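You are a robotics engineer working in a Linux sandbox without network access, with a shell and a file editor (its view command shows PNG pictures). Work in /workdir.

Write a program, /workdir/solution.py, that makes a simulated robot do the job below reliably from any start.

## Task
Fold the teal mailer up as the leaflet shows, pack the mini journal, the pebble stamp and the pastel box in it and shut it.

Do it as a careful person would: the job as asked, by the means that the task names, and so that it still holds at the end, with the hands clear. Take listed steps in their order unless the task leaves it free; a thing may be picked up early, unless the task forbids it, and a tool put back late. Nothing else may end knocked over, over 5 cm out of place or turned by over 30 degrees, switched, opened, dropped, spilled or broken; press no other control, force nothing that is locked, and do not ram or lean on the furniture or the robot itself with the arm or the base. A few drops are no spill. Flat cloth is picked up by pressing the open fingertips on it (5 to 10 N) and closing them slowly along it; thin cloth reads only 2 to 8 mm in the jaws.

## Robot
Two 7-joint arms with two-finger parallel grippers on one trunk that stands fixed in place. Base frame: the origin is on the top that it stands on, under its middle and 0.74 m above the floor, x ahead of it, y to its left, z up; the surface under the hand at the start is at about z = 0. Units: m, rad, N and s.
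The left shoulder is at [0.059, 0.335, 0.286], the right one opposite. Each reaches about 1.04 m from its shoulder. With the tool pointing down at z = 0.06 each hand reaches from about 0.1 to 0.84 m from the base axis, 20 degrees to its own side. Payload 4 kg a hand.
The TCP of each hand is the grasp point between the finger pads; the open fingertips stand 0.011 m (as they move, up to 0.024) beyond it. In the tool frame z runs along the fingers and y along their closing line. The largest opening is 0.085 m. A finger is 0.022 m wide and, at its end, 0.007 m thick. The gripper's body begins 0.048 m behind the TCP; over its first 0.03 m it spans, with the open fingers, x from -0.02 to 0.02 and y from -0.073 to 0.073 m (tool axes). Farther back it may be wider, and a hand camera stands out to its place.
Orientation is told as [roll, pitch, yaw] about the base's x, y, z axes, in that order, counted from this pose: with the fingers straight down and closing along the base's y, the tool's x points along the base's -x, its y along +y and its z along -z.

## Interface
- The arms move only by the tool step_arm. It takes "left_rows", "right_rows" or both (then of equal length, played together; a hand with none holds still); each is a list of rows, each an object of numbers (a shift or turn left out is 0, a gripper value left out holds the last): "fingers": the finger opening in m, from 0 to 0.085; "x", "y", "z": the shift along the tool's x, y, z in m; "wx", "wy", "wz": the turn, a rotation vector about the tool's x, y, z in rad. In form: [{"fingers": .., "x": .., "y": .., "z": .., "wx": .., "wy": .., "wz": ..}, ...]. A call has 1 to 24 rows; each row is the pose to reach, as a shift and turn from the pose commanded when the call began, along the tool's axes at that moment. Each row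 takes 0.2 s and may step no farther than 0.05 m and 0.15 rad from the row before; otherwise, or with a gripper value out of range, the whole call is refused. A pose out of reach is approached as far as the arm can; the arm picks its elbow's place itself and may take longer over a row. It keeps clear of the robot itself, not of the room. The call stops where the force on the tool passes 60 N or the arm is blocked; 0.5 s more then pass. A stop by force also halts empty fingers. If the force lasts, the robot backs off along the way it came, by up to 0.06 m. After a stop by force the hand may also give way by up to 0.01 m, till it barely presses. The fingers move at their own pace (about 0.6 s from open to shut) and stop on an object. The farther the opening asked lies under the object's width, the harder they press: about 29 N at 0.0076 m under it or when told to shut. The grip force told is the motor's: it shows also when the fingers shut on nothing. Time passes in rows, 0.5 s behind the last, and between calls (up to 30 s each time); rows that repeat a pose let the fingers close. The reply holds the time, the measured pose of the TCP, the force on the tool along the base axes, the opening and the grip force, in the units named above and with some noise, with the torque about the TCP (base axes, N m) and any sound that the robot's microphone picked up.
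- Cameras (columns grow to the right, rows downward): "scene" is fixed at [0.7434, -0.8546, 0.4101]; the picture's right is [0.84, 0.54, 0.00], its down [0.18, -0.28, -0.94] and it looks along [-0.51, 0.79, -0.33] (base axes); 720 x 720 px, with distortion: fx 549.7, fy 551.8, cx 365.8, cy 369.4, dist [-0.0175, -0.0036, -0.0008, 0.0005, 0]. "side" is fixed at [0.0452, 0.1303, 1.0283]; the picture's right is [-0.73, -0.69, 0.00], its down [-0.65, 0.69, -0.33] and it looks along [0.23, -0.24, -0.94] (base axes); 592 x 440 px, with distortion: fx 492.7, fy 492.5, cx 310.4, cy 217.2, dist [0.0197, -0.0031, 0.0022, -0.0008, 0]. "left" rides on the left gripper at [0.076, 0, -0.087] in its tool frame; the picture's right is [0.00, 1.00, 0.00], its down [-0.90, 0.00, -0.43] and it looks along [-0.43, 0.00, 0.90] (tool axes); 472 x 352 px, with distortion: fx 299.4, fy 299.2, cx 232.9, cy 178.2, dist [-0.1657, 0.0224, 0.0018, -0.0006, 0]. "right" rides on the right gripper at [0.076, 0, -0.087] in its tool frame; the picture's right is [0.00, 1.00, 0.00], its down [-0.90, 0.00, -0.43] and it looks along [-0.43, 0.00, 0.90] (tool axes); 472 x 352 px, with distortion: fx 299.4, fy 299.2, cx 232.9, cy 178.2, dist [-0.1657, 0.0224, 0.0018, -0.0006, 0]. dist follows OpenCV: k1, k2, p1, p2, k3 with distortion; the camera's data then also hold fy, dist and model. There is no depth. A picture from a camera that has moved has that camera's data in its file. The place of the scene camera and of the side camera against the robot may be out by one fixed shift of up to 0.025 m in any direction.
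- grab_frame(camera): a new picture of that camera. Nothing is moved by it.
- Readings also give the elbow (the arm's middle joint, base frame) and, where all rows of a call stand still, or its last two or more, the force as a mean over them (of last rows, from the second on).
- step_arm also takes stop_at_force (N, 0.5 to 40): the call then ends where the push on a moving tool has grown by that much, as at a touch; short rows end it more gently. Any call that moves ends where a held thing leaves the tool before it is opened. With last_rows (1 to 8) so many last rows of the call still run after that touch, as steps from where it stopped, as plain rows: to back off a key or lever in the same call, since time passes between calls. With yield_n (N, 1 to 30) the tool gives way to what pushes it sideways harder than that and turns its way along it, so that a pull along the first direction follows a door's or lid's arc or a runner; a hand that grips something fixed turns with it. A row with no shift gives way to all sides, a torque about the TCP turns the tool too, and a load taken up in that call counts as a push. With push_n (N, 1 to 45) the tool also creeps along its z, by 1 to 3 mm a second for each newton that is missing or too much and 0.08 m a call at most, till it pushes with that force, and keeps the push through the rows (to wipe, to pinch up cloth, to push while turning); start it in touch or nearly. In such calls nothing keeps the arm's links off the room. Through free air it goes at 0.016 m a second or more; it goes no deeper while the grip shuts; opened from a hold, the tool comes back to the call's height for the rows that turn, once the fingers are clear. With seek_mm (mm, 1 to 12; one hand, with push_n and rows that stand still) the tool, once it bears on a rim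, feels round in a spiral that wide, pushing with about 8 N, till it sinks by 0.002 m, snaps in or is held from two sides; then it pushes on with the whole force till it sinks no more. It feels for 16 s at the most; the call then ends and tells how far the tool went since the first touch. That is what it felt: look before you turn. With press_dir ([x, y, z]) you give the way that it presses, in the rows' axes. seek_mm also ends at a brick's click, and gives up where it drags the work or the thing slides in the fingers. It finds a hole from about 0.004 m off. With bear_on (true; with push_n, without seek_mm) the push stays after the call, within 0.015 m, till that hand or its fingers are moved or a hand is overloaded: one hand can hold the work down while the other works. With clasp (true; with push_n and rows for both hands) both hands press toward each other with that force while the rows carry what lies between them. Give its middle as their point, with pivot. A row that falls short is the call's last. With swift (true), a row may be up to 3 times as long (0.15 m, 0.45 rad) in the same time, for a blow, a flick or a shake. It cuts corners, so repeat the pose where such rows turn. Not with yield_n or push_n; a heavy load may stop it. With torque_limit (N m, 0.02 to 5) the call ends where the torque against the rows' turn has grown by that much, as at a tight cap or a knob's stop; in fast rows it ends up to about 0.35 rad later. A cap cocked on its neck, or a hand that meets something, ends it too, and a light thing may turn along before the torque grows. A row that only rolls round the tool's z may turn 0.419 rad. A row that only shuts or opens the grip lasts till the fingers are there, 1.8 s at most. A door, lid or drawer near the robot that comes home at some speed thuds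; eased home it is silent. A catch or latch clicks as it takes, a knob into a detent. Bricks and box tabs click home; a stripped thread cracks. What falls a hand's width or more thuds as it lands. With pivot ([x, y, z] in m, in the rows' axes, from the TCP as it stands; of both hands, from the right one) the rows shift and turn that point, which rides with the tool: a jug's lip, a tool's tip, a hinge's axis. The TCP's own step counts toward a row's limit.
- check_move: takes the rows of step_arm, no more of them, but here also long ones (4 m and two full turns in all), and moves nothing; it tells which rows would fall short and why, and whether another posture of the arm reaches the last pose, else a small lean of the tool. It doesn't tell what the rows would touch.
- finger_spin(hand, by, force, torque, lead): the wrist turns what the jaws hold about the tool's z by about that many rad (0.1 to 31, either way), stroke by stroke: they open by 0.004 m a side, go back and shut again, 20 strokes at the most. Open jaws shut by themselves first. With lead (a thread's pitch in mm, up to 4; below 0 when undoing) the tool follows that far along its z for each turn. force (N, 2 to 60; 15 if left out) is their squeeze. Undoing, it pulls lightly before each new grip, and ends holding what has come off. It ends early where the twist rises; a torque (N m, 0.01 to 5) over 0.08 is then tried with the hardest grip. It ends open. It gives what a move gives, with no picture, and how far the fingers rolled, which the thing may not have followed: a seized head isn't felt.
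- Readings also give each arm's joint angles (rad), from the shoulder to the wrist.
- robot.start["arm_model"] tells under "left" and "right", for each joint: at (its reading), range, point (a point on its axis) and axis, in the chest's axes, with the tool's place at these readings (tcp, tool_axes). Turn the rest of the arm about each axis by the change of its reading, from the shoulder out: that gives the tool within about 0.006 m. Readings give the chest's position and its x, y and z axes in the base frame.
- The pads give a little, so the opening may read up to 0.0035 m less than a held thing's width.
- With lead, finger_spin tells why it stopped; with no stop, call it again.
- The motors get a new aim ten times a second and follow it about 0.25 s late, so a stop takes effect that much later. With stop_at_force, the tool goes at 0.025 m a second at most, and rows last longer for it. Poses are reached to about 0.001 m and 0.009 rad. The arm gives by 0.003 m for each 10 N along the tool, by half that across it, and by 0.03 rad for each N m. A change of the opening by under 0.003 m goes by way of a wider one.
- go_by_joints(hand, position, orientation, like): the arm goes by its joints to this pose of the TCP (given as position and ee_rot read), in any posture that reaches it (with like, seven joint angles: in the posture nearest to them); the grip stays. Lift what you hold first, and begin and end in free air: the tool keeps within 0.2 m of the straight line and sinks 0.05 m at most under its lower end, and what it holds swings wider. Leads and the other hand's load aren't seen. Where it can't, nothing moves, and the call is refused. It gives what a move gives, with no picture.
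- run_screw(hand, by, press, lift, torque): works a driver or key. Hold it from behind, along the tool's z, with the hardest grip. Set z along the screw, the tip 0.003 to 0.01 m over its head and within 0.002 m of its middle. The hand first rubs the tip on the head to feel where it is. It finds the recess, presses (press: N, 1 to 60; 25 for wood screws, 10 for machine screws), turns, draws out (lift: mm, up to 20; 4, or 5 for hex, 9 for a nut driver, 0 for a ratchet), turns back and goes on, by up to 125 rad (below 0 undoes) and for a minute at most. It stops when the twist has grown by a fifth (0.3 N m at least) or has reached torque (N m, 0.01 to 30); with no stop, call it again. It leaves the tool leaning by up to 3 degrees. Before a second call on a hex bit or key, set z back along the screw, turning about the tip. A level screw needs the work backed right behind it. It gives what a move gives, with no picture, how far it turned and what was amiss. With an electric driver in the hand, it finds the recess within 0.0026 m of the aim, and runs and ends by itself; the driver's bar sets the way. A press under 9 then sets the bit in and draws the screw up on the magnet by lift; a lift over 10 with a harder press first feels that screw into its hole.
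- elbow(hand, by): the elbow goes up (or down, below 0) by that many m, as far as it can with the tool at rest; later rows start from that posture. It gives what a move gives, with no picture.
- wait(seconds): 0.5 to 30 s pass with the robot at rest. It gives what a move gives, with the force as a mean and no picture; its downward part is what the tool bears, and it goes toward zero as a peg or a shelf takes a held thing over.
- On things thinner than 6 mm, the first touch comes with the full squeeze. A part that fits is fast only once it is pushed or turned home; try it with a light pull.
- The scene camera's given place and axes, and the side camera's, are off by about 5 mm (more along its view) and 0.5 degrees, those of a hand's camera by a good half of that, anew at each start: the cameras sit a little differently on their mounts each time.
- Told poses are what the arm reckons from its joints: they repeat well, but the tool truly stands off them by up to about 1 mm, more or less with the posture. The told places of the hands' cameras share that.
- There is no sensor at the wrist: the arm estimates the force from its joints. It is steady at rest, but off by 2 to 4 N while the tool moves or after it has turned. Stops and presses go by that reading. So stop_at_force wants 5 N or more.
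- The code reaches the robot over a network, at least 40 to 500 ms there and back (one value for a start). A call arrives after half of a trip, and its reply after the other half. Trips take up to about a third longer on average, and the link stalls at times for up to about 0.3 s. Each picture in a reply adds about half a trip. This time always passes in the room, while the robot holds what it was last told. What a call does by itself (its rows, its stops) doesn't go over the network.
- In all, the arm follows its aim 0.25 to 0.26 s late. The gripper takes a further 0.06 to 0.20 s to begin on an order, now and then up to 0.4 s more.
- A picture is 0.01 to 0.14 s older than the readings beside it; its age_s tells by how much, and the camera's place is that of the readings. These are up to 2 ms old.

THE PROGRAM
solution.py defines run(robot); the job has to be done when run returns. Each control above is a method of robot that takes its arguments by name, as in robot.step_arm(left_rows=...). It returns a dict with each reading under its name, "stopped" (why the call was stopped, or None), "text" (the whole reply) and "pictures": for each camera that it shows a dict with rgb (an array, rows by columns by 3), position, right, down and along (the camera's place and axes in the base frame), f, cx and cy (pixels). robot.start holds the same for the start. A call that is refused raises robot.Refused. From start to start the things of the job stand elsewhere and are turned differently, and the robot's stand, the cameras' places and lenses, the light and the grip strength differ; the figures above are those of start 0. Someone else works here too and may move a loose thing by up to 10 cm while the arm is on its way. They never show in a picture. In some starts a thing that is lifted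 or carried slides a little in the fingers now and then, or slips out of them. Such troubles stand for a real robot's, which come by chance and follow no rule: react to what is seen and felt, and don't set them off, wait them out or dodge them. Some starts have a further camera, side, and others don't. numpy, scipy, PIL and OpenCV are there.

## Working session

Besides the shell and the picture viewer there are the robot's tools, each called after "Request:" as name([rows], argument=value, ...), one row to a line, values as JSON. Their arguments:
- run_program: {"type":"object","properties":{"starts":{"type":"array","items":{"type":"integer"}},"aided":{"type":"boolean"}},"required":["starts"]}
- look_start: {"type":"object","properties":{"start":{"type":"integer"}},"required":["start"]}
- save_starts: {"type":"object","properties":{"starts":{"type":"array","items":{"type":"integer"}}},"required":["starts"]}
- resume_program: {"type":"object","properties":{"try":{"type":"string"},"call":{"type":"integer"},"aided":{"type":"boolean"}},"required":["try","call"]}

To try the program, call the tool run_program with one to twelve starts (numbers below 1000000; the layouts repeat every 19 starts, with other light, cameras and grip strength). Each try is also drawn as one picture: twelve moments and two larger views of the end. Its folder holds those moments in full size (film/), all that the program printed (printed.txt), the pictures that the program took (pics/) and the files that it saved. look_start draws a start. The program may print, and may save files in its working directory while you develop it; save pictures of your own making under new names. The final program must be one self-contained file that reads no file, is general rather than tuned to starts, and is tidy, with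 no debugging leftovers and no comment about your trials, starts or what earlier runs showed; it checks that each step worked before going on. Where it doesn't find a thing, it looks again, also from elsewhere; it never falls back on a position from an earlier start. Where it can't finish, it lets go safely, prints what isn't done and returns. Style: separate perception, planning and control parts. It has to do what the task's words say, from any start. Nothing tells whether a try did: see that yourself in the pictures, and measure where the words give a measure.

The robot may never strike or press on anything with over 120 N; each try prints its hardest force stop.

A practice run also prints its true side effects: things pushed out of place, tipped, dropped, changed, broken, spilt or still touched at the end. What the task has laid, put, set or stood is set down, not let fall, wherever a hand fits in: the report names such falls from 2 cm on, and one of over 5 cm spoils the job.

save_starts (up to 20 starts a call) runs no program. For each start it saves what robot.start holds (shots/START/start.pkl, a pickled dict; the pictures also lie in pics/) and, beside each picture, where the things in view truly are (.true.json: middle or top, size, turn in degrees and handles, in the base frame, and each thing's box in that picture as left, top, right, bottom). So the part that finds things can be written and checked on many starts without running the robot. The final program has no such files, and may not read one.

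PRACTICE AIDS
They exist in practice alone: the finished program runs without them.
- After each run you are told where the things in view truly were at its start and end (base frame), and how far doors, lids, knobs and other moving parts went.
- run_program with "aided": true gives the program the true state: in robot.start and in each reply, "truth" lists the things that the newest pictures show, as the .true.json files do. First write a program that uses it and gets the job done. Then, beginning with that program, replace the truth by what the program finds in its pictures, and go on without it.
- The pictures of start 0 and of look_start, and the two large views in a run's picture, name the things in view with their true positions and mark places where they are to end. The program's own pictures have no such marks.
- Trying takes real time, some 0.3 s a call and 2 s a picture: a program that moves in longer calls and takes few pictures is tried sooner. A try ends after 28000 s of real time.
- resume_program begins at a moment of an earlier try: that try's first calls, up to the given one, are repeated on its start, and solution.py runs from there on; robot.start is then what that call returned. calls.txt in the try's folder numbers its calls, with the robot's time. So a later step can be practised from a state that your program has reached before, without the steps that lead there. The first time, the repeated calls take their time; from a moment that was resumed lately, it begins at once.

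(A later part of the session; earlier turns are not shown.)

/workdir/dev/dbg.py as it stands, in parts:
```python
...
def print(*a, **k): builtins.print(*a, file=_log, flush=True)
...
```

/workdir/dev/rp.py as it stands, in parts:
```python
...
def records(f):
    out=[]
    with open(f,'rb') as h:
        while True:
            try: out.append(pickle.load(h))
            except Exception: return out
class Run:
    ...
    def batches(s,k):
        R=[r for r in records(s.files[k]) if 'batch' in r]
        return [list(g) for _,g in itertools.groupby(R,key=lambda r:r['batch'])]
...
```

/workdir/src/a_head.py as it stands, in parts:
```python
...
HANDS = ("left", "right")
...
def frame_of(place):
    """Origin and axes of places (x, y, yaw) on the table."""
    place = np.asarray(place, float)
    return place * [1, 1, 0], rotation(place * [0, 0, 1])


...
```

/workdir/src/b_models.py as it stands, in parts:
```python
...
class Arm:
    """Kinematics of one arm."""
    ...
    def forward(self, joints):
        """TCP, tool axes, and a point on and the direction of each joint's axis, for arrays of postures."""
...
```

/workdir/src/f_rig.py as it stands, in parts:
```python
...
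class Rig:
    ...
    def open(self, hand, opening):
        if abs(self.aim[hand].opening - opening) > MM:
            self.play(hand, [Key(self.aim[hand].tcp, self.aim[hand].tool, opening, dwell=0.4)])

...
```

```bash
cd /workdir; cat > tmp/coup.py <<'E'
exec(open('/workdir/dev/rp.py').read())
for d in sorted(glob.glob('/workdir/runs/04[67]_*')):
    name=d.split('/')[-1]; R=Run(name); secs=open(d+'/log.txt').read().split('## ')
    st=records(R.files[0])[0]; arms={h:Arm(st['arm_model'][h],np.array(st['chest position'])) for h in HANDS}
    out=[]
    for k,sec in enumerate(secs):
        if sec.startswith('prise the front'):
            for b in R.batches(k):
                r=b[0]; z={h:arms[h].forward(r['q'][h])[0][2] for h in HANDS}; h=min(z,key=z.get)
                if z[h]<0.04:
                    tcp,tool,pts,ax=arms[h].forward(r['q'][h]); J=np.cross(ax,tcp+0.02*tool[:,2]-pts).T; F=frame_of(r['place'])[1]; o=[]
                    for w in ([1,1,1,1,1,1,1],[1,1,1,1,3,3,3]):
                        C=F.T@J@np.diag(w)@J.T@F; o.append('%.2f'%(C[2,0]/C[2,2]))
                    out.append('%s %s cxx%.2f z%s %s'%(h[0],' '.join(o),C[0,0],(F.T@tool[:,2]).round(1)[:2],'STOP' if 'limit' in sec else 'ok')); break
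    print(name[:3],name[9:],' | '.join(out))
E
python3 tmp/coup.py
```

```text
046 1312 l 0.23 0.32 cxx0.64 z[0.2 0.2] STOP | l 0.20 0.29 cxx0.65 z[0.2 0.2] STOP | l 0.17 0.26 cxx0.66 z[0.2 0.2] ok
046 1334 l 0.73 0.69 cxx0.72 z[-0.   0.3] STOP | l 0.74 0.71 cxx0.72 z[-0.   0.3] ok
046 1359 r -0.88 -0.38 cxx0.78 z[ 0.2 -0.2] ok
046 1380 l 0.79 0.45 cxx0.44 z[-0.  -0.3] ok
046 1405 l -0.19 -0.23 cxx0.92 z[-0.  -0.3] ok
046 1406 l 0.61 0.64 cxx0.63 z[0.2 0.2] ok
046 1430 l 0.35 0.47 cxx0.67 z[ 0.5 -0. ] ok
046 1451 l 0.37 0.39 cxx0.83 z[0.4 0.4] ok
046 1471 r 1.02 0.85 cxx0.56 z[-0.   0.3] ok
046 1491 r 0.49 0.53 cxx0.61 z[0.3 0. ] ok
046 1512 l 1.33 1.40 cxx0.70 z[-0.  -0.2] ok
046 1536 l 0.35 0.41 cxx0.76 z[0.5 0. ] ok
047 1312 l 0.24 0.32 cxx0.64 z[0.2 0.2] STOP | l 0.19 0.28 cxx0.65 z[0.2 0.2] STOP | l 0.10 0.07 cxx0.59 z[-0.   0.3] ok
047 1334 l 0.58 0.58 cxx0.79 z[0.  0.3] ok
047 1430 l 0.35 0.47 cxx0.67 z[ 0.5 -0. ] ok
047 1617 r -0.82 -0.25 cxx0.78 z[ 0.2 -0.2] ok
047 1637 r 0.18 0.18 cxx1.05 z[-0.   0.3] ok
047 1659 l 0.72 0.69 cxx0.73 z[-0.   0.3] STOP | l 0.72 0.70 cxx0.73 z[-0.   0.3] ok
047 1685 l 0.65 0.68 cxx0.59 z[0.2 0.2] ok
047 1705 r -0.06 -0.09 cxx1.01 z[-0.   0.3] STOP | r -0.06 -0.08 cxx1.02 z[-0.   0.3] STOP | r -0.04 -0.02 cxx1.03 z[-0.   0.3] ok
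047 1725 l 1.35 1.46 cxx0.71 z[-0.  -0.3] ok
047 1746 l 0.32 0.35 cxx0.93 z[-0.  -0.3] ok
047 1766 l -0.19 -0.23 cxx0.92 z[-0.  -0.3] STOP | l -0.19 -0.22 cxx0.92 z[-0.  -0.3] STOP | l -0.18 -0.22 cxx0.92 z[-0.  -0.3] STOP | l -0.18 -0.22 cxx0.92 z[-0.  -0.3] ok
047 1768 l 0.24 0.32 cxx0.64 z[0.2 0.2] STOP | l 0.21 0.30 cxx0.65 z[0.2 0.2] STOP | l 0.13 0.10 cxx0.59 z[-0.   0.3] ok
```

```bash
cd /workdir; wc -l src/*.py; cat src/i_job.py
```

```text
   113 src/a_head.py
   216 src/b_models.py
    96 src/c_1views.py
   152 src/c_2mailer.py
   101 src/c_3things.py
    99 src/c_4room.py
   484 src/d_strokes.py
   386 src/e_planner.py
   156 src/f_rig.py
   128 src/g_hands.py
   162 src/h_eyes.py
   253 src/i_job.py
  2346 total
# ======================================================================
# Control: the job
# ======================================================================

ATTEMPTS = 6
MOVED = 0.02


class Job:
    def __init__(self, robot):
        self.rig, self.world = Rig(robot), World()
        self.planner = Planner(self.rig.arms, None)
        self.hands = Hands(self.rig, self.planner, self.world)
        self.eyes = Eyes(self.rig, self.planner, self.hands, self.world)
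        self.last_seen, self.packed, self.begun = {}, {}, None
        self.wanted_margin = WORKABLE

    def persist(self, action, *arguments):
        """Try an action several times, asking for more room once it has failed twice."""
        for attempt in range(ATTEMPTS):
            self.wanted_margin = WORKABLE if attempt < 2 else 0.8 * AMPLE
            try:
                return action(*arguments)
            except Setback as setback:
                print(f"Attempt {attempt + 1} failed: {setback}")
                self.hands.back_off()
        raise GiveUp("too many failed attempts")

    def rate(self, step):
        """The margin and the moves of a step where the mailer lies."""
        return self.planner.rate_at(step, self.world.expected, self.world.mailer.place)

    def placed(self, keys):
        return [k.placed(self.world.mailer.place) for k in keys]

    def moved_from(self, place):
        return norm((self.world.mailer.place - place) * [1, 1, 0.15]) > MOVED

    def check_unmoved(self, planned):
        if self.moved_from(planned):
            raise Setback("the mailer isn't where it was")

    def approach(self, *moves):
        """Bring hands to the beginnings of their moves and measure the mailer once more from there."""
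        planned, goals = self.world.mailer.place, {move.hand: move.joints for move in moves}
        self.hands.bring(goals)
        if not self.eyes.refit(self.eyes.look(), {}):
            self.eyes.track()
            self.check_unmoved(planned)
            self.hands.bring(goals)
        self.check_unmoved(planned)

    def slide_along(self, track):
        """Slide the mailer along places as far as one grip goes. Gives those that are left."""
        move, count, balls = self.planner.slide(self.world.expected, np.vstack([self.world.mailer.place, track]))
        self.hands.park(other(move.hand), balls)
        self.approach(move)
        self.rig.play(move.hand, self.placed(move.keys))
        for places in np.split(track[:count], range(6, count, 6)):
            self.rig.play(move.hand, [replace(move.keys[-1], dwell=0).placed(at) for at in places])
            self.world.mailer.place = places[-1]
            if norm(self.rig.give(move.hand)) > 0.01:
                count = len(track)
                break
        self.rig.play(move.hand, self.placed(drop_handle(move.keys)))
        self.eyes.track()
        return track[count:]

    def slide_for(self, steps, suits=lambda place: True):
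        """Slide the mailer to a place that suits, where the coming steps can be made."""
        folds, place = self.world.expected, self.world.mailer.place
        things = [at for thing, at in self.last_seen.items() if thing not in self.packed]
        if self.world.room.board is not None and len(self.packed) < len(CONTENTS):
            things += list(to_world(self.world.room.board, np.outer([-0.1, 0, 0.1], Y)))
        track = self.planner.track_for(steps, folds, place, np.reshape(things, (-1, 3)), suits)
        while len(track):
            track = self.slide_along(track)

    def stroke(self, steps):
        """Make the stroke of the first of the steps."""
        step = steps[0]
        margin, holder, worker = self.rate(step)
        for wanted in (self.wanted_margin, WORKABLE / 2, 0):
            if margin < wanted and handles(self.world.expected):
                self.slide_for(steps)
                margin, holder, worker = self.rate(step)
        if margin < -0.004:
            raise Setback(f"no room to {step.name}")
        if holder:
            self.approach(holder, worker)
            held_at = self.world.mailer.place
            self.hands.hold(holder)
            if step.in_line:
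                self.hands.brace(self.placed(worker.keys)[1].tcp)
            self.eyes.refit(self.eyes.look(), {})
            self.check_unmoved(held_at)
        else:
            _, balls = self.planner.rehearse(replace(worker, keys=self.placed(worker.keys)))
            self.hands.park(other(worker.hand), balls)
            self.approach(worker)
        self.begun = step.name
        self.hands.work(worker.hand, self.placed(worker.keys))
        self.hands.let_go()
        self.begun = None

    def fold(self, steps):
        """Make the first of the steps and check it. A stroke that broke off may have done its work."""
        step = steps[0]
        if not (self.begun == step.name and self.eyes.shows_fold(step)):
            self.stroke(steps)
            if not self.eyes.shows_fold(step):
                raise Setback(f"couldn't {step.name}")
        self.world.expected |= step.leaves

    def fold_up(self):
        steps = folding_steps()
        if self.rate(steps[0])[0] < min(WORKABLE, self.rate(steps[1])[0]):
            steps[:2] = steps[1::-1]
        for number, step in enumerate(steps):
            self.rig.heard = ""
            for _ in range(3):
                self.persist(self.fold, steps[number:])
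                if step.sound in self.rig.heard:
                    break

    def plan_packing(self, thing, y, grips, mailer_at):
        """The first of the grips from which the thing can be carried into the mailer, with the keys for that."""
        card = replace(self.world.mailer, place=mailer_at).points()
        goal = np.append(to_world(mailer_at, np.array([[ENTRY_X, y, 0]]) * MM)[0, :2], mailer_at[2])
        for hand, tilt, place, joints in grips:
            step, elbow_room = packing_step(thing, y, hand, tilt), norm((card - place)[:, :2]).min()
            if elbow_room > 0.75 * HAND_ROOM and self.planner.rate_at(step, self.world.expected, mailer_at)[0] > 0:
                carry = self.planner.carry(hand, thing, tilt, place, goal, card)
                keys = (carry or []) + [k.placed(mailer_at) for k in step.strokes[0]]
                margin, balls = self.planner.rehearse(Move(hand, keys, joints))
                if carry and margin > 0:
                    return (hand, tilt, place, joints), carry, balls
        return None

    def take(self, thing, place, y):
        """Grip a thing. Gives the hand's tilt and the keys that carry the thing over the mailer."""
        grips = self.planner.grips(thing, place)
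        plan_at = functools.partial(self.plan_packing, thing, y, grips)
        plan = plan_at(self.world.mailer.place)
        if grips and not plan:
            self.slide_for([packing_step(thing, y, *grips[0][:2]), shutting_step(self.world.expected)], plan_at)
            plan = plan_at(self.world.mailer.place)
        if not plan:
            raise Setback(f"no way to bring the {thing.name} into the mailer")
        (hand, tilt, planned, joints), _, balls = plan
        self.hands.park(other(hand), balls)
        self.hands.bring({hand: joints})
        self.rig.open(hand, WIDE_OPEN * MM)

        self.eyes.refit(self.eyes.look(), {})
        place = find_thing(thing, self.eyes.look(hand), planned, 0.03, self.eyes.level_at)
        if place is None:
            raise Setback(f"the {thing.name} isn't where it was")
        place[2] = planned[2] + wrap(2 * (place[2] - planned[2]) + np.pi) / 2
        plan = self.plan_packing(thing, y, [(hand, tilt, place, joints)], self.world.mailer.place)
        if not plan:
            raise Setback(f"no way to bring the {thing.name} into the mailer")
        self.hands.work(hand, [k.placed(place) for k in pick_up(thing, tilt, self.eyes.level_at(place) / MM)])
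        self.rig.loaded = hand
        return tilt, plan[1]

    def lower(self, thing, tilt, y):
        """Lower a thing that is held over the mailer. Tells whether it got down inside."""
        hand, planned = self.rig.loaded, self.world.mailer.place
        for _ in range(2):
            self.eyes.refit(self.eyes.look(), {})
            if self.moved_from(planned):
                break
            keys = self.placed(put_in(thing, tilt, (PACKING_X - self.eyes.slip_in_hand(thing, tilt), y)))
            self.rig.play(hand, keys)
            if self.rig.pose(hand)[0][2] < gripping(thing, tilt, WALL / 2).tcp[2]:
                return True
            self.rig.play(hand, keys[1::-1])
        return False

    def fetch(self, thing, place, y):
        """Bring a thing into the mailer, minding that it stays in the hand; if it doesn't go in, take it back."""
        tilt, carry = self.take(thing, place, y)
        hand = self.rig.loaded
        try:
            for part in (carry[:1], carry[1:], []):
                if abs(self.rig.opening(hand) / MM - thing.width) > 6:
                    raise Setback(f"the {thing.name} isn't in the hand")
                self.rig.play(hand, part)
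            if not self.lower(thing, tilt, y):
                self.rig.play(hand, carry[::-1])
                raise Setback(f"the {thing.name} doesn't go into the mailer")
        finally:
            self.last_seen[thing] = self.rig.pose(hand)[0]
        self.hands.release()

    def check_inside(self, thing):
        self.eyes.track()
        place = self.world.mailer.relative(self.eyes.find(thing, [self.world.mailer.place] * 2, 0.12))
        if not lies_inside(place):
            raise Setback(f"the {thing.name} isn't in the mailer")
        self.packed[thing] = place

    def pack(self, thing, side):
        """Put a thing into the mailer, push it to its side if it has one, and check both."""
        room, middle = self.world.room, self.world.mailer.middle()
        centres = [at for at in (self.last_seen.get(thing), room.board) if at is not None]
        centres += [middle + 0.3 * room.axes @ heading(bearing) for bearing in (90, 180, 270)]
        if thing not in self.packed:
            place = self.last_seen[thing] = self.eyes.find(thing, centres, 0.27)
            if not lies_inside(self.world.mailer.relative(place)):
                self.fetch(thing, place, set_down_y(self.packed, side))
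        self.check_inside(thing)
        for held in (False, True, True):
            if side and not lies_aside(thing, self.packed[thing], side):
                try:
                    self.stroke([pushing_step(thing, self.packed[thing], side, held)])
                except Setback as setback:
                    print(f"The push failed: {setback}")
                    self.hands.back_off()
                self.check_inside(thing)

    def clear_wings(self, thing):
        """See to it that a packed thing isn't in the way of the lid's wings."""
        self.check_inside(thing)
        for allowed in (5.5, 7):
            if overhang(thing, self.packed[thing]) > allowed:
                self.stroke([drawing_step(thing, self.packed[thing])])
                self.check_inside(thing)

    def pack_all(self):
        for thing, side in zip(CONTENTS, (1, -1, 0)):
            self.persist(self.pack, thing, side)
        for thing in CONTENTS[:2]:
            self.persist(self.clear_wings, thing)

    def shut(self):
        self.persist(lambda: self.fold([shutting_step(self.world.mailer.folds)]))


def run(robot):
    job = Job(robot)
    parts = [("find the mailer", job.eyes.survey), ("fold it up", job.fold_up), ("pack it", job.pack_all),
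             ("shut it", job.shut)]
    try:
        while parts:
            parts[0][1]()
            del parts[0]
        print("The mailer is folded, packed and shut.")
    except Exception as trouble:
        print(f"Stopped ({trouble}). Not done: {', '.join(name for name, _ in parts)}.")
    if job.world.room:
        job.hands.withdraw()
```

```bash
cd /workdir; cat src/h_eyes.py; cat src/c_3things.py
```

```text
# ======================================================================
# Control: looking
# ======================================================================

SURVEY_HEIGHT = 0.36
NEARBY = (0.13, 0.13, 0.7)
TELLING_AREA = 0.0008


@dataclass
class World:
    """What is known: the mailer as last seen, the angles that the finished steps leave, and the room."""
    mailer: Mailer = None
    room: Room = None
    expected: dict = field(default_factory=dict)


class Eyes:
    """Takes pictures, from other places where that is needed, and keeps the world up to date."""

    def __init__(self, rig, planner, hands, world):
        self.rig, self.planner, self.hands, self.world = rig, planner, hands, world
        self.fixed = [camera for camera in rig.robot.start["pictures"] if camera not in HANDS]
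        self.mounts = {camera: np.zeros(6) for camera in (*self.fixed, *HANDS)}

    def look(self, *cameras):
        """Views from the named cameras, or from all."""
        shape = np.vstack([arm.outward_shape(self.rig.joints(hand), self.rig.opening(hand))
                           for hand, arm in self.rig.arms.items()])
        views = [View(name, self.rig.picture(name), self.mounts[name], shape) for name in cameras or self.mounts]
        if self.rig.loaded:
            for view in views:
                view.overlook(np.append(self.rig.pose(self.rig.loaded)[0] - 0.015 * Z, 0.058))
        return views

    def look_at(self, point, distance, earlier=(), hands=HANDS):
        """A hand's view of a point, steep and unlike the earlier views; none if no hand gets there."""
        options = []
        for hand in hands:
            postures, slants = self.planner.viewpoints(hand, point, distance, self.world.mailer.points())
            for joints, slant in zip(postures, slants):
                across = self.rig.arms[hand].forward(joints)[1][:, 1]
                novelty = min([norm(across - view.axes[0]) for view in earlier if view.camera == hand], default=1)
                cost = slant / 15 + norm((joints - self.rig.joints(hand)) * JOINT_WEIGHTS) - 3 * novelty
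                options.append((cost, hand, joints))
        for _, hand, joints in sorted(options, key=lambda option: option[0])[:4]:
            with contextlib.suppress(Setback):
                self.hands.park(other(hand), self.rig.arms[hand].balls(joints)[None], 0.12)
                self.hands.bring({hand: joints})
                self.rig.open(hand, WIDE_OPEN * MM)
                return self.look(hand)
        return []

    def survey(self):
        """Find the flat mailer, calibrate the cameras on it and map the table."""
        views = self.look()
        for hand in HANDS:
            with contextlib.suppress(Setback):
                self.rig.shift(hand, max(0.0, SURVEY_HEIGHT - self.rig.pose(hand)[0][2]) * Z)
        views += self.look(*HANDS)
        self.calibrate(views)
        self.map_room(views, find_board(views, self.world.mailer.middle(), 0.65))
        for _ in range(3):
            close = self.look(*self.fixed)
            for hand, distance in itertools.product(HANDS, (0.48, 0.32, 0.45, 0.32)):
                close += self.look_at(self.world.mailer.middle(), distance, close, [hand])
            close += self.look(*self.fixed)
            views += close
            if self.calibrate(close):
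                break
        else:
            raise GiveUp("the flat mailer wasn't found")
        self.map_room(views, self.world.room.board)
        around = []
        for bearing in (90, 145, 215, 270):
            around += self.look_at(self.world.mailer.middle() + 0.38 * self.world.room.axes @ heading(bearing), 0.5)
        board = find_board(around[:2] + self.look(*self.fixed), self.world.mailer.middle(), 0.65)
        self.map_room(views + around, board)

    def calibrate(self, views):
        """Fit the flat mailer and the camera mounts together. Tells whether all views agree with the result."""
        for mount in self.mounts.values():
            mount[:] = 0
        mailer = Mailer(np.array([0.35, 0.0, 0.0]), {}).searched(views, (0.45, 0.7, np.pi))
        self.world.mailer = mailer = mailer.fitted(views, {}, self.mounts).fitted(views, {}, self.mounts)
        card, something_else = np.transpose([mailer.coverage([view]) for view in views])
        return card.sum() > 0.2 and np.all(something_else < 0.05 * card + 0.001)

    def map_room(self, views, board):
        self.world.room = self.planner.room = Room(views, self.world.mailer, board)

    def refit(self, views, folds, changed=()):
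        """Fit the mailer anew, searching nearby if it has been moved. Tells whether it is seen well."""
        guess = replace(self.world.mailer, folds=self.world.mailer.folds | folds)
        expected = self.world.expected | folds
        for search in (False, True):
            mailer = guess.searched(views, NEARBY) if search else guess
            if changed or search:
                mailer = mailer.fitted(views, expected)
            for crease in changed:
                mailer = mailer.with_best_angle(views, crease)
            mailer = mailer.fitted(views, expected | {crease: mailer.folds[crease] for crease in changed})
            if mailer.shows_in(views):
                self.world.mailer = mailer
                return True
        return False

    def track(self, folds=None, changed=()):
        """Measure the mailer, at need from elsewhere. Gives the views that showed it."""
        views = self.look()
        for attempt in range(4):
            if self.refit(views, folds or {}, changed if attempt < 2 else list(self.world.expected) + list(changed)):
                return views
            self.hands.let_go()
            views = views[-5:] + self.look_at(self.world.mailer.middle(), 0.42, views) + self.look(*self.fixed)
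        raise Setback("the mailer doesn't show as it should")

    def shows_fold(self, step):
        """Whether the crease that a step works on stands where the step should leave it."""
        crease, angle = next(iter(step.leaves.items()))
        before = {name: self.world.expected.get(name, 0) for name in step.leaves}
        undone = step.mishap or {crease: min(before[crease], angle - 45)}

        def looks_done(lead):
            mailer = self.world.mailer
            rival = replace(mailer, folds=mailer.folds | undone)
            return (mailer.folds[crease] >= angle - step.shortfall
                    and mailer.agreement(views) > rival.agreement(views) + lead)

        views = self.track(step.leaves, [crease])
        if looks_done(TELLING_AREA):
            return True
        for _ in range(2):
            views += self.look_at(self.world.mailer.middle(), 0.42, views)
        views += self.look(*self.fixed)
        self.refit(views, step.leaves, list(step.leaves))
        if looks_done(-TELLING_AREA):
            return True
        if not self.refit(views, before):
            self.refit(views, before, list(before))
        return False

    def find(self, thing, centres, radius):
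        """The place of a thing, looked for round each of the centres in turn."""
        for centre in centres:
            views = self.look_at(centre * [1, 1, 0], 0.4)
            place = find_thing(thing, views + self.look(*self.fixed), centre, radius, self.level_at)
            if place is not None:
                return place
        raise Setback(f"the {thing.name} doesn't show")

    def slip_in_hand(self, thing, tilt):
        """How far (mm, along the mailer's X) a thing held over the mailer sits off its place in the fingers."""
        axes, yaws = frame_of(self.world.mailer.place)[1], self.world.mailer.place[2] + np.array([-1, 1]) * np.pi / 2
        foot = self.rig.pose(self.rig.loaded)[0] - axes @ gripping(thing, tilt, 0).tcp
        place, score = best_match(thing, self.look(self.rig.loaded), foot, 0.025, yaws, 2, foot[2] + thing.height * MM)
        return (place - foot)[:2] @ axes[:2, 0] / MM if score > 0.25 else 0.0

    def level_at(self, place):
        return CARD * MM if lies_inside(self.world.mailer.relative(place)) else self.world.room.level_at(place)


# ======================================================================
# Perception: the things to pack and the board under them
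# ======================================================================

PINE, WALNUT, TEAL = (215, 170, 115), (95, 68, 58), (55, 115, 115)
COLOUR_AXES = np.float32([[0.3, 0.3, 0.3], [0.7, -0.7, 0], [0.4, 0.4, -0.8]])


@dataclass(frozen=True)
class Thing:
    """A block (mm) and the print on its top: a ground colour and patches (x, y, width, length, colour)."""
    name: str
    width: float
    length: float
    height: float
    colour: tuple
    patches: tuple = ()

    def corners(self):
        return np.array([(-1, -1, 0), (1, -1, 0), (1, 1, 0), (-1, 1, 0)]) * [self.width, self.length, 0] * MM / 2

    def drawing(self, cell, ground):
        """Its top as it looks on a ground, in cells of the given size (mm)."""
        counts = [round(0.62 * size / cell) for size in (self.width, self.length)]
        x, y = (np.arange(-count, count + 1) * cell for count in counts)
        image = np.float32(ground)
        for at_x, at_y, width, length, colour in ((0, 0, self.width, self.length, self.colour), *self.patches):
            cover = np.outer(np.clip((length / 2 - np.abs(y - at_y)) / cell + 0.5, 0, 1),
                             np.clip((width / 2 - np.abs(x - at_x)) / cell + 0.5, 0, 1))
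            image = image + cover[..., None] * (colour - image)
        return np.float32(image)


BOARD = Thing("board", 100, 300, 6, WALNUT, ((0, 0, 40, 280, (160, 135, 110)),))
CONTENTS = (
    Thing("mini journal", 55, 78, 18, (130, 175, 220),
          ((0, 0, 38, 78, (125, 120, 122)), (0, 0, 24, 78, (248, 205, 178)), (0, 0, 10, 78, (250, 172, 194)))),
    Thing("pastel box", 40, 66, 18, (250, 235, 95),
          ((-11.5, -15, 9, 28, (245, 140, 150)), (-1, -15, 10, 28, (125, 195, 185)), (13, -15, 4, 28, (220, 100, 45)),
           (0, 14, 28, 12, (205, 185, 70)))),
    Thing("pebble stamp", 36, 56, 19, (235, 220, 185),
          ((0, 0, 28, 49, (175, 172, 172)), (-11, 20, 7, 7, (70, 85, 135)), (11, 13, 5, 21, (90, 100, 140)),
           (11, -15, 4, 9, (90, 100, 140)))),
)


def likeness(image, drawing):
    """Correlation of a drawing with each part of an image. A chequered channel keeps plain parts from matching."""
    def features(rgb, chequer):
        plain = cv2.GaussianBlur(rgb @ COLOUR_AXES.T, (0, 0), 0.8)
        return np.dstack([plain, np.float32(np.indices(rgb.shape[:2]).sum(0) % 2 * chequer)])

    return cv2.matchTemplate(features(image, 30), features(drawing, 0), cv2.TM_CCOEFF_NORMED)


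def best_match(thing, views, centre, radius, yaws, cell, top):
    """The place at which the views show the thing's top best, and the likeness there in the clearest view."""
    drawings = [thing.drawing(cell, ground) for ground in (PINE, WALNUT, TEAL) if ground != thing.colour]
    rim = np.array(drawings[0].shape[:2]) // 2
    count = int(radius / MM / cell)
    rows, columns = (np.arange(-count - extra, count + extra + 1) * cell * MM for extra in rim)
    cells = np.stack(np.broadcast_arrays(columns, rows[:, None], top), axis=-1)
    found = []
    for yaw in yaws:
        points = to_world([*centre[:2], yaw], cells)
        images = [view.colours_at(points, PINE) for view in views]
        for drawing in drawings:
            scores = np.array([likeness(image, drawing) for image in images]).clip(0)
            total = (scores ** 4).sum(0)
            row, column = np.unravel_index(total.argmax(), total.shape)
            place = np.append(points[row + rim[0], column + rim[1], :2], yaw)
            found.append((total.max(), place, scores[:, row, column].max()))
    return max(found, key=lambda match: match[0])[1:]


def find_thing(thing, views, centre, radius, level_at):
    """The place of a thing within a radius of a centre; None if it doesn't show there.

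    `level_at` gives the height of what lies under a place.
    """
    coarse = (radius, np.arange(0, 360, 15), thing.width / 12)
    fine = (thing.width / 5 * MM, np.arange(-9, 10, 1.5), thing.width / 36)
    place = np.append(centre[:2], 0.0)
    for reach, turns, cell in (coarse, fine):
        top = level_at(place) + thing.height * MM
        place, score = best_match(thing, views, place, reach, place[2] + np.radians(turns), cell, top)
    return place if score > (0.3 if thing is BOARD else 0.65) else None


def find_board(views, centre, radius):
    """The place of the board that the things lie on; None if it doesn't show."""
    places = []
    for thing in CONTENTS:
        area = (places[0], 0.25) if places else (centre, radius)
        place = find_thing(thing, views, *area, lambda _: BOARD.height * MM)
        places += [] if place is None else [place]
    if not places:
        return None
    return find_thing(BOARD, views, np.mean(places, axis=0), 0.14 - 0.035 * len(places), lambda _: 0.0)
```

```bash
cd /workdir; cat src/e_planner.py
```

```text
# ======================================================================
# Planning: which hand, which posture, and where the mailer should lie
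# ======================================================================

SWIVELS = np.radians([0.0, -35.0, 35.0])
AMPLE = 0.03
ENOUGH = 0.015
WORKABLE = 0.008
HAND_ROOM = 0.11
UNFIT = -1000.0
JOINT_WEIGHTS = np.array([1, 1, 1, 1, 0.6, 0.6, 0.3])
PLACE_WEIGHTS = np.array([6, 6, 1.5])


def distance_to_rod(points, start, end, radius):
    start, span = np.float32(start), np.float32(np.subtract(end, start))
    offset = points - start
    return norm(offset - np.clip(offset @ span / (span @ span), 0, 1)[..., None] * span) - radius


def telling_poses(strokes, count=6):
    """The first and the last pose of each stroke and the few that lie farthest apart."""
    marks = np.array([np.r_[k.tcp, k.tcp - 0.3 * k.tool[:, 2]] for k in strokes[0]])
    chosen = [0, len(marks) - 1]
    while len(chosen) < min(count, len(marks)):
        chosen.append(norm(marks[:, None] - marks[chosen]).min(1).argmax())
    keys = [[stroke[i] for i in sorted(chosen)] for stroke in strokes]
    return np.array([[k.tcp for k in row] for row in keys]), np.array([[k.tool for k in row] for row in keys])


def shortest_free_path(nodes, weights, room_at, wanted):
    """A chain of nodes from the first to the second that keeps the wanted room, save close to these two; or None."""
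    room = np.minimum(room_at(nodes), wanted)
    useful = np.union1d([0, 1], np.flatnonzero(room >= wanted))
    nodes, room = nodes[useful], room[useful]
    lengths = cdist(nodes * weights, nodes * weights)

    @functools.cache
    def free(a, b):
        shares = np.linspace(0, 1, 10 + int(25 * lengths[a, b]))
        growth = 2 * wanted * lengths[a, b] * shares
        needed = np.minimum(wanted, np.minimum(room[a] + growth, room[b] + growth[::-1]))
        return np.all(room_at(nodes[a] + np.outer(shares, nodes[b] - nodes[a])) >= needed - 0.004)

    linked = lengths <= np.sort(lengths)[:, :15][:, -1:]
    linked[:2, :120] = True
    graph = sparse.csr_matrix((lengths + 0.4) * (linked | linked.T))
    for _ in range(400):
        previous, path = dijkstra(graph, indices=1, return_predecessors=True)[1], [0]
        if previous[0] < 0:
            break
        while path[-1] != 1 and free(path[-1], previous[path[-1]]):
            path.append(previous[path[-1]])
        if path[-1] == 1:
            return nodes[straightened(path, free)[1:]]
        graph[path[-1], previous[path[-1]]] = graph[previous[path[-1]], path[-1]] = np.inf
    return None


def straightened(path, free):
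    """A path without the nodes that it can do without."""
    kept = path[:1]
    while kept[-1] != path[-1]:
        kept.append(next(node for node in reversed(path) if free(kept[-1], node)))
    return kept


def roomiest_path(nodes, weights, room_at):
    """A free path with ample room if there is one, else with just enough; or None."""
    for wanted in (AMPLE, ENOUGH, ENOUGH / 2):
        path = shortest_free_path(nodes, weights, room_at, wanted)
        if path is not None:
            return path
    return None


def in_batches(function, places, size):
    """A function of many places, worked out for a few at a time to spare memory."""
    return np.concatenate([[], *(function(places[first:first + size]) for first in range(0, len(places), size))])


def places_between(start, goal, count):
    """The start, the goal and places scattered about the line between them."""
    chance = np.random.default_rng()
    between = start + chance.random((count, 1)) * (goal - start) + chance.normal(0, [0.08, 0.08, 0.4], (count, 3))
    return np.vstack([start, goal, between])


def in_small_steps(places):
    legs = [np.linspace(a, b, 2 + int(10 * norm((b - a) * PLACE_WEIGHTS)))[1:] for a, b in zip(places, places[1:])]
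    return np.vstack([places[0], *legs])


@dataclass
class Move:
    """A stroke given to a hand, with the joint angles to begin it from."""
    hand: str
    keys: list
    joints: np.ndarray


class Planner:
    """Rates strokes by their margin: the least room (m) to any limit or obstacle."""

    def __init__(self, arms, room):
        self.arms, self.room = arms, room

    def clearance(self, hand, balls):
        gaps = self.room.clearance(balls)
        gaps[..., 2:] = np.minimum(gaps[..., 2:], balls[..., 2:, 2] + AMPLE)
        for rod in STAND:
            gaps = np.minimum(gaps, distance_to_rod(balls, *rod))
        for owner, arm in self.arms.items():
            last = -4 if owner == hand else None
            base = distance_to_rod(balls[..., :last, :], arm.shoulder * [1, 1, 0], arm.shoulder, BASE_RADIUS)
            gaps[..., :last] = np.minimum(gaps[..., :last], base)
        return (gaps - ARM_RADII).min(-1)

    def options(self, hand, strokes, places, exact):
        """The best few (stroke, swivel) at each place: margins, stroke numbers, first joint angles, balls.

        A stroke that ends pressing down needs the table under it.
        With `exact` there is one place, and the strokes are rehearsed there.
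        """
        tcp, tool = telling_poses(strokes)
        origin, axes = frame_of(places)
        tcp = origin[:, None, None, None] + np.einsum("pij,vkj->pvki", axes, tcp)[:, :, None]
        tool = (axes[:, None, None] @ tool)[:, :, None]
        joints, balls, room = self.arms[hand].postures(tcp, tool, SWIVELS[:, None])
        margin = np.minimum(room, self.clearance(hand, balls)).min(-1)
        margin -= np.abs(np.diff(joints, axis=3)).max((3, 4)) > 2.0
        if strokes[0][-1].push:
            margin = np.minimum(margin, self.room.support(tcp[..., -1, :]) + AMPLE)
        reluctance = 0.003 * np.abs(SWIVELS) + 0.002 * np.linspace(0, 1, len(strokes))[:, None]
        margin = (np.minimum(margin, AMPLE + 0.01 * margin) - reluctance).reshape(len(places), -1)
        best = np.argsort(-margin, axis=1, kind="stable")[:, :32 if exact else 12]
        pick = (np.arange(len(places))[:, None], *np.divmod(best, len(SWIVELS)))
        margin = np.take_along_axis(margin, best, 1)
        numbers, joints, balls = pick[1], joints[pick][:, :, 0], balls[pick]
        if exact:
            rehearsals = [self.rehearse(Move(hand, [k.placed(places[0]) for k in strokes[number]], first))
                          for number, first in zip(numbers[0], joints[0])]
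            margin = np.minimum(margin, [room for room, _ in rehearsals])
            balls = np.array([[along for _, along in rehearsals]])
        return margin, numbers, joints, balls

    def pairings(self, step, places, exact):
        """For each place, the best margin of a step and the moves of the holding and the working hand."""
        found = [(-1.0, None, None)] * len(places)
        levers = np.subtract.outer([keys[-1].tcp[1] for keys in step.holds or []],
                                   [keys[0].tcp[1] for keys in step.strokes])
        steadiness = AMPLE - 0.17 * np.abs(levers) * step.in_line
        for worker in step.workers:
            works, stroke, work_joints, work_balls = self.options(worker, step.strokes, places, exact)
            if not step.holds:
                for p, w in enumerate(works.argmax(1)):
                    if works[p, w] > found[p][0]:
                        found[p] = (works[p, w], None, Move(worker, step.strokes[stroke[p, w]], work_joints[p, w]))
                continue
            hopeful = np.flatnonzero(works.max(1) > -AMPLE)
            if not len(hopeful):
                continue
            holds, grip, hold_joints, hold_balls = self.options(other(worker), step.holds, places[hopeful], exact)
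            for n, p in enumerate(hopeful):
                working = np.swapaxes(work_balls[p], 0, 1)
                gaps = np.min([gap_between_arms(hold_balls[n, :, -1], pose) for pose in working]
                              + [gap_between_arms(hold_balls[n, :, 0], pose) for pose in working[[0, -1]]], axis=0)
                gaps = np.minimum(gaps, steadiness[np.ix_(grip[n], stroke[p])])
                margins = np.minimum(np.minimum(holds[n][:, None], works[p]), gaps)
                h, w = np.unravel_index((margins + 0.05 * (holds[n][:, None] + works[p])).argmax(), margins.shape)
                if margins[h, w] > found[p][0]:
                    found[p] = (margins[h, w], Move(other(worker), step.holds[grip[n, h]], hold_joints[n, h]),
                                Move(worker, step.strokes[stroke[p, w]], work_joints[p, w]))
        return found

    def card_clearance(self, places, card, may_slide_under):
        """Room round the card at each place. Flat card fits under the robot's feet."""
        points = to_world(places, card).astype(np.float32)
        feet = [(arm.shoulder * [1, 1, 0], arm.shoulder, BASE_RADIUS) for arm in self.arms.values()]
        to_robot = np.min([distance_to_rod(points, *rod) for rod in STAND + feet], axis=0)
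        to_robot[..., may_slide_under & (card[:, 2] < 0.005)] = 1
        return np.minimum(to_robot, self.room.clearance(points)).min(-1)

    def standing(self, places, folds):
        """Margin of the mailer itself at each place; its floor has to be on the table."""
        card, borne = card_points(folds), self.room.support(to_world(places, panel_corners("floor"))).min(-1)
        return np.minimum(in_batches(lambda some: self.card_clearance(some, card, True), places, 200), borne + ENOUGH)

    def rate(self, step, folds, places, exact=False):
        """As `pairings`, minding also that the panels which the step moves are free."""
        stages = np.array([card_points(folds | {name: (1 - t) * folds.get(name, 0) + t * angle
                                                for name, angle in step.leaves.items()}) for t in (0, 0.5, 1)])
        travel = norm(stages[2] - stages[0])
        swept = np.concatenate(stages[:, travel >= min(0.004, travel.max())])
        free = self.card_clearance(places, swept, False) + ENOUGH
        return [(min(margin, room), *moves) for (margin, *moves), room in zip(self.pairings(step, places, exact), free)]

    def rate_at(self, step, folds, place):
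        """The margin and the moves of a step, rehearsed at one place."""
        return self.rate(step, folds, place[None], exact=True)[0]

    def merits(self, steps, folds, places, things):
        """How well places suit the steps: how many they serve for, with what margin, how far from edge and things.

        A place that doesn't serve for the first step gets that step's margin, added to UNFIT.
        Places behind the robot's feet lose merit, since raised walls would shut the mailer in there.
        """
        served, margin = np.zeros(len(places)), np.full(len(places), AMPLE)
        alive, state = np.arange(len(places)), dict(folds)
        for number, step in enumerate(steps):
            if not len(alive):
                break
            margins = np.array([found[0] for found in self.rate(step, state, places[alive])])
            counted = (margins > ENOUGH) | (number == 0)
            margin[alive[counted]] = np.minimum(margin[alive], margins)[counted]
            credit = np.where(margins > ENOUGH, 1, np.interp(margins, (-AMPLE, ENOUGH), (0, 0.6)))
            served[alive] += credit * (2 if number < 3 else 1)
            alive = alive[margins > ENOUGH]
            state |= step.leaves
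        elbow_room = cKDTree(things[:, :2]).query(to_world(places, card_points(state))[..., :2])[0].min(-1)
        ease = 60 * margin + 10 * np.minimum(elbow_room, HAND_ROOM) + 20 * np.minimum(self.room.to_edge(places), 0.13)
        behind_feet = np.maximum(0.06 - places[:, 0], 0)
        return np.where(margin > WORKABLE, served + ease, UNFIT + 100 * margin) - 50 * behind_feet

    def good_places(self, steps, folds, place, things):
        """Places where the first of the steps can be made, the best first."""
        chance = np.random.default_rng()
        centres, tried = place[None], []
        for count, width in ((700, 0.35), (140, 0.04), (50, 0.03), (30, 0.015)):
            places = chance.normal(chance.choice(centres, 40 * count), width * np.array([1, 1, 3.6]))
            places = places[self.room.support(places * [1, 1, 0]) > HALF_DEPTH * MM][:12 * count]
            places = places[self.standing(places, folds) > ENOUGH][:count]
            if len(places):
                scores = in_batches(lambda some: self.merits(steps, folds, some, things), places, 70)
                scores -= 0.5 * norm((places - place) * PLACE_WEIGHTS)
                tried = sorted(tried + list(zip(scores, places)), key=lambda pair: -pair[0])
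                centres = np.array([at for _, at in tried[:5 + count // 80]])
        return [at for score, at in tried if score > UNFIT / 2]

    def reach(self, hand, grip, places, rise=0.0):
        """Margins, joint angles and balls of an arm that holds a key's poses at each place, the other arm parked."""
        origin, axes = frame_of(places)
        tcp = origin + np.einsum("pij,...j->...pi", axes, grip.tcp) + np.multiply.outer(rise, Z)
        joints, balls, room = self.arms[hand].postures(tcp, axes @ grip.tool[..., None, :, :], np.zeros(1))
        parked = self.arms[other(hand)].shoulder
        to_parked = (distance_to_rod(balls, parked, parked + 0.3 * Z, BASE_RADIUS + ENOUGH) - ARM_RADII).min(-1)
        return np.min([room, self.clearance(hand, balls), to_parked], axis=0), joints, balls

    def track_to(self, folds, place, goal):
        """Places along which a hand can slide the mailer to a goal; none if there is no way."""
        grips = Key(*telling_poses(handles(folds), 2))

        def room_at(places):
            to_hold = np.max([self.reach(hand, grips, places)[0].min(1) for hand in HANDS], axis=(0, 1))
            return np.minimum(self.standing(places, folds), to_hold - 0.003)

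        nodes = places_between(place, goal, 4000)
        nodes = nodes[np.union1d([0, 1], np.flatnonzero(self.standing(nodes, folds) > ENOUGH / 2)[:800])]
        path = roomiest_path(nodes, PLACE_WEIGHTS, room_at)
        return [] if path is None else in_small_steps([place, *path])[1:]

    def track_for(self, steps, folds, place, things, suits):
        """The track to the best place for the steps that suits and can be slid to; none if there is no such place."""
        goals = self.good_places(steps, folds, place, things)
        while goals:
            workable = suits(goals[0]) and self.rate_at(steps[0], folds, goals[0])[0] > WORKABLE
            if workable and len(track := self.track_to(folds, place, goals[0])):
                return track
            goals = [goal for goal in goals if norm((goal - goals[0]) * PLACE_WEIGHTS) > (0.7 if workable else 0.2)]
        return []

    def slide(self, folds, places):
        """The move that takes hold of the mailer to slide it farthest along the places, how far, and its balls."""
        ways = []
        for keys, hand in itertools.product(handles(folds), HANDS):
            margins, joints, _ = zip(*(self.reach(hand, k, places) for k in keys))
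            at_ends, jumps = np.min(margins, axis=0), np.abs(np.diff(joints[-1], axis=0)).max(1) > 2.0
            margin = np.minimum(np.minimum.accumulate(margins[-1] - np.r_[0, jumps]), np.minimum(at_ends, at_ends[0]))
            for least in (0.005, -0.003):
                last = max(np.flatnonzero(margin > least), default=0)
                ease = min(margin[last], AMPLE) - 0.1 * keys[0].tool[2, 2]
                ways.append((least, last, ease, Move(hand, keys, joints[0][0])))
        for least, last, _, move in sorted(ways, key=lambda way: way[:3], reverse=True):
            margin, balls = self.rehearse(replace(move, keys=[move.keys[-1].placed(at) for at in places[:last + 1]]))
            if last and margin > least - 0.005:
                return move, last, balls
        raise Setback("no hand can slide the mailer")

    def grips(self, thing, place):
        """Ways to pick up a thing, the best first: hand, tilt, the place as the grip counts it, joint angles."""
        found = []
        for hand, tilt, turn in itertools.product(HANDS, (0, 13, 26), (-np.pi / 2, np.pi / 2)):
            at = place + [0, 0, turn]
            margins, joints, _ = zip(*(self.reach(hand, k, at[None]) for k in pick_up(thing, tilt, 45)[:3:2]))
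            if np.min(margins) > 0:
                found.append((min(np.min(margins), 0.01) - 0.0003 * tilt, (hand, tilt, at, joints[0][0])))
        return [grip for _, grip in sorted(found, key=lambda pair: -pair[0])]

    def carry(self, hand, thing, tilt, place, goal, card):
        """Keys that carry a thing level from a place to a goal over the mailer; None if there is no way."""
        grip, tray, lid = gripping(thing, tilt, 0), cKDTree(card[:, :2]), cKDTree(card[card[:, 2] > 0.075])

        def heights(places):
            return np.interp(tray.query(places[:, :2])[0], (0.09, 0.15), CARRY_HEIGHTS[::-1]) * MM

        def room_at(places):
            feet = heights(places)
            margins, _, balls = self.reach(hand, grip, places, feet + 0.02)
            rim = to_world(places, along_outline(thing.corners(), 0.015)[0]) + (feet[:, None, None] + 0.01) * Z
            to_lid = np.minimum((lid.query(balls)[0] - ARM_RADII).min(-1), lid.query(rim)[0].min(-1))
            return np.min([margins, to_lid - 0.015, self.room.clearance(rim).min(-1)], axis=0)

        turn = wrap(goal[2] - place[2])
        for yaw in place[2] + np.array([turn, turn - np.sign(turn) * 2 * np.pi]):
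            nodes = places_between(place, np.append(goal[:2], yaw), 600)
            path = shortest_free_path(nodes, PLACE_WEIGHTS, room_at, ENOUGH)
            if path is not None:
                places = in_small_steps([place, *path])
                return [gripping(thing, tilt, foot / MM).placed(at) for at, foot in zip(places, heights(places))]
        return None

    def viewpoints(self, hand, point, distance, card):
        """Free postures in which a hand's camera looks at a point, and the slant (degrees) of each view."""
        choices = [(0, 0)] + list(itertools.product((18, 36, 54), range(0, 360, 45)))
        slants, tools = [], []
        for (slant, bearing), side in itertools.product(choices, map(heading, range(0, 360, 30))):
            slants.append(slant)
            tools.append(lean(heading(bearing), slant) @ lean(-side, HAND_CAMERA_PITCH + 5) @ upright(side))
        slants, tools = np.array(slants), np.array(tools)
        backward = -rotation(-Y * np.radians(HAND_CAMERA_PITCH + 5))[:, 2]
        distances = distance / np.sqrt(np.cos(np.radians(slants)))
        tcp = point + distances[:, None] * (tools @ backward) - tools @ HAND_CAMERA
        joints, balls, room = self.arms[hand].postures(tcp, tools, np.zeros(1))
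        gaps = np.minimum(self.clearance(hand, balls), (cKDTree(card).query(balls)[0] - ARM_RADII).min(-1))
        free = (room > 0.01) & (gaps > 0.05)
        return joints[free], slants[free]

    def rehearse(self, move):
        """The margin of a move and the arm's balls at its keys, with the elbow drifting as the robot lets it."""
        arm, postures, reached = self.arms[move.hand], [move.joints], True
        for k in move.keys:
            joints = arm.track(postures[-1], k.tcp, k.tool) if reached else None
            reached = joints is not None
            postures.append(joints if reached else postures[-1])
        postures = np.array(postures[1:])
        balls, slack = arm.balls(postures), np.minimum(arm.high - postures, postures - arm.low).min()
        return min(0.15 * (slack - 0.03), self.clearance(move.hand, balls).min()) if reached else -1.0, balls

    def gap(self, postures):
        return gap_between_arms(*(self.arms[hand].balls(postures[hand])[None] for hand in HANDS))[0, 0]

    def route(self, hand, start, goal, other_joints, card):
        """Postures that lead a hand from `start` to `goal` in straight joint moves; None if there is no way."""
        arm = self.arms[hand]
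        neighbour = self.arms[other(hand)].balls(other_joints)[None]
        tree = cKDTree(card)

        def room_at(postures):
            balls = arm.balls(postures)
            to_card = (tree.query(balls, distance_upper_bound=0.12)[0] - ARM_RADII).min(-1)
            above_table = balls[:, 0, 2] - 0.035
            return np.min([self.clearance(hand, balls), gap_between_arms(balls, neighbour)[:, 0] - 0.01,
                           0.6 * to_card, above_table], axis=0)

        def way_up(joints):
            """Postures straight above one, and the number of the first that is in the open."""
            chain, (tcp, tool) = [joints], arm.forward(joints)[:2]
            for rise in (0.05, 0.1, 0.17, 0.25):
                if (joints := arm.track(chain[-1], tcp + rise * Z, tool)) is not None:
                    chain.append(joints)
            room = room_at(np.array(chain))
            return chain, np.argmax((room > ENOUGH) & (np.minimum.accumulate(room) > room[0] - 0.008))

        if norm(goal - start) < 0.05:
            return []
        (leaving, out), (arriving, down) = way_up(start), way_up(goal)
        nodes = np.array([leaving[out], arriving[down]] + leaving[out + 1:] + arriving[down + 1:])
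        chance = np.random.default_rng()
        ends = nodes[chance.integers(len(nodes), size=(2, 400))]
        spread = ends[0] + chance.random((400, 1)) * (ends[1] - ends[0]) + chance.normal(0, 0.3, (400, 7))
        spread[::2, 1] -= chance.random(200)
        nodes = np.vstack([nodes, np.clip(spread, arm.low + 0.1, arm.high - 0.1)])
        path = roomiest_path(nodes, JOINT_WEIGHTS, room_at)
        return None if path is None else leaving[1:out + 1] + list(path) + arriving[:down][::-1]
```

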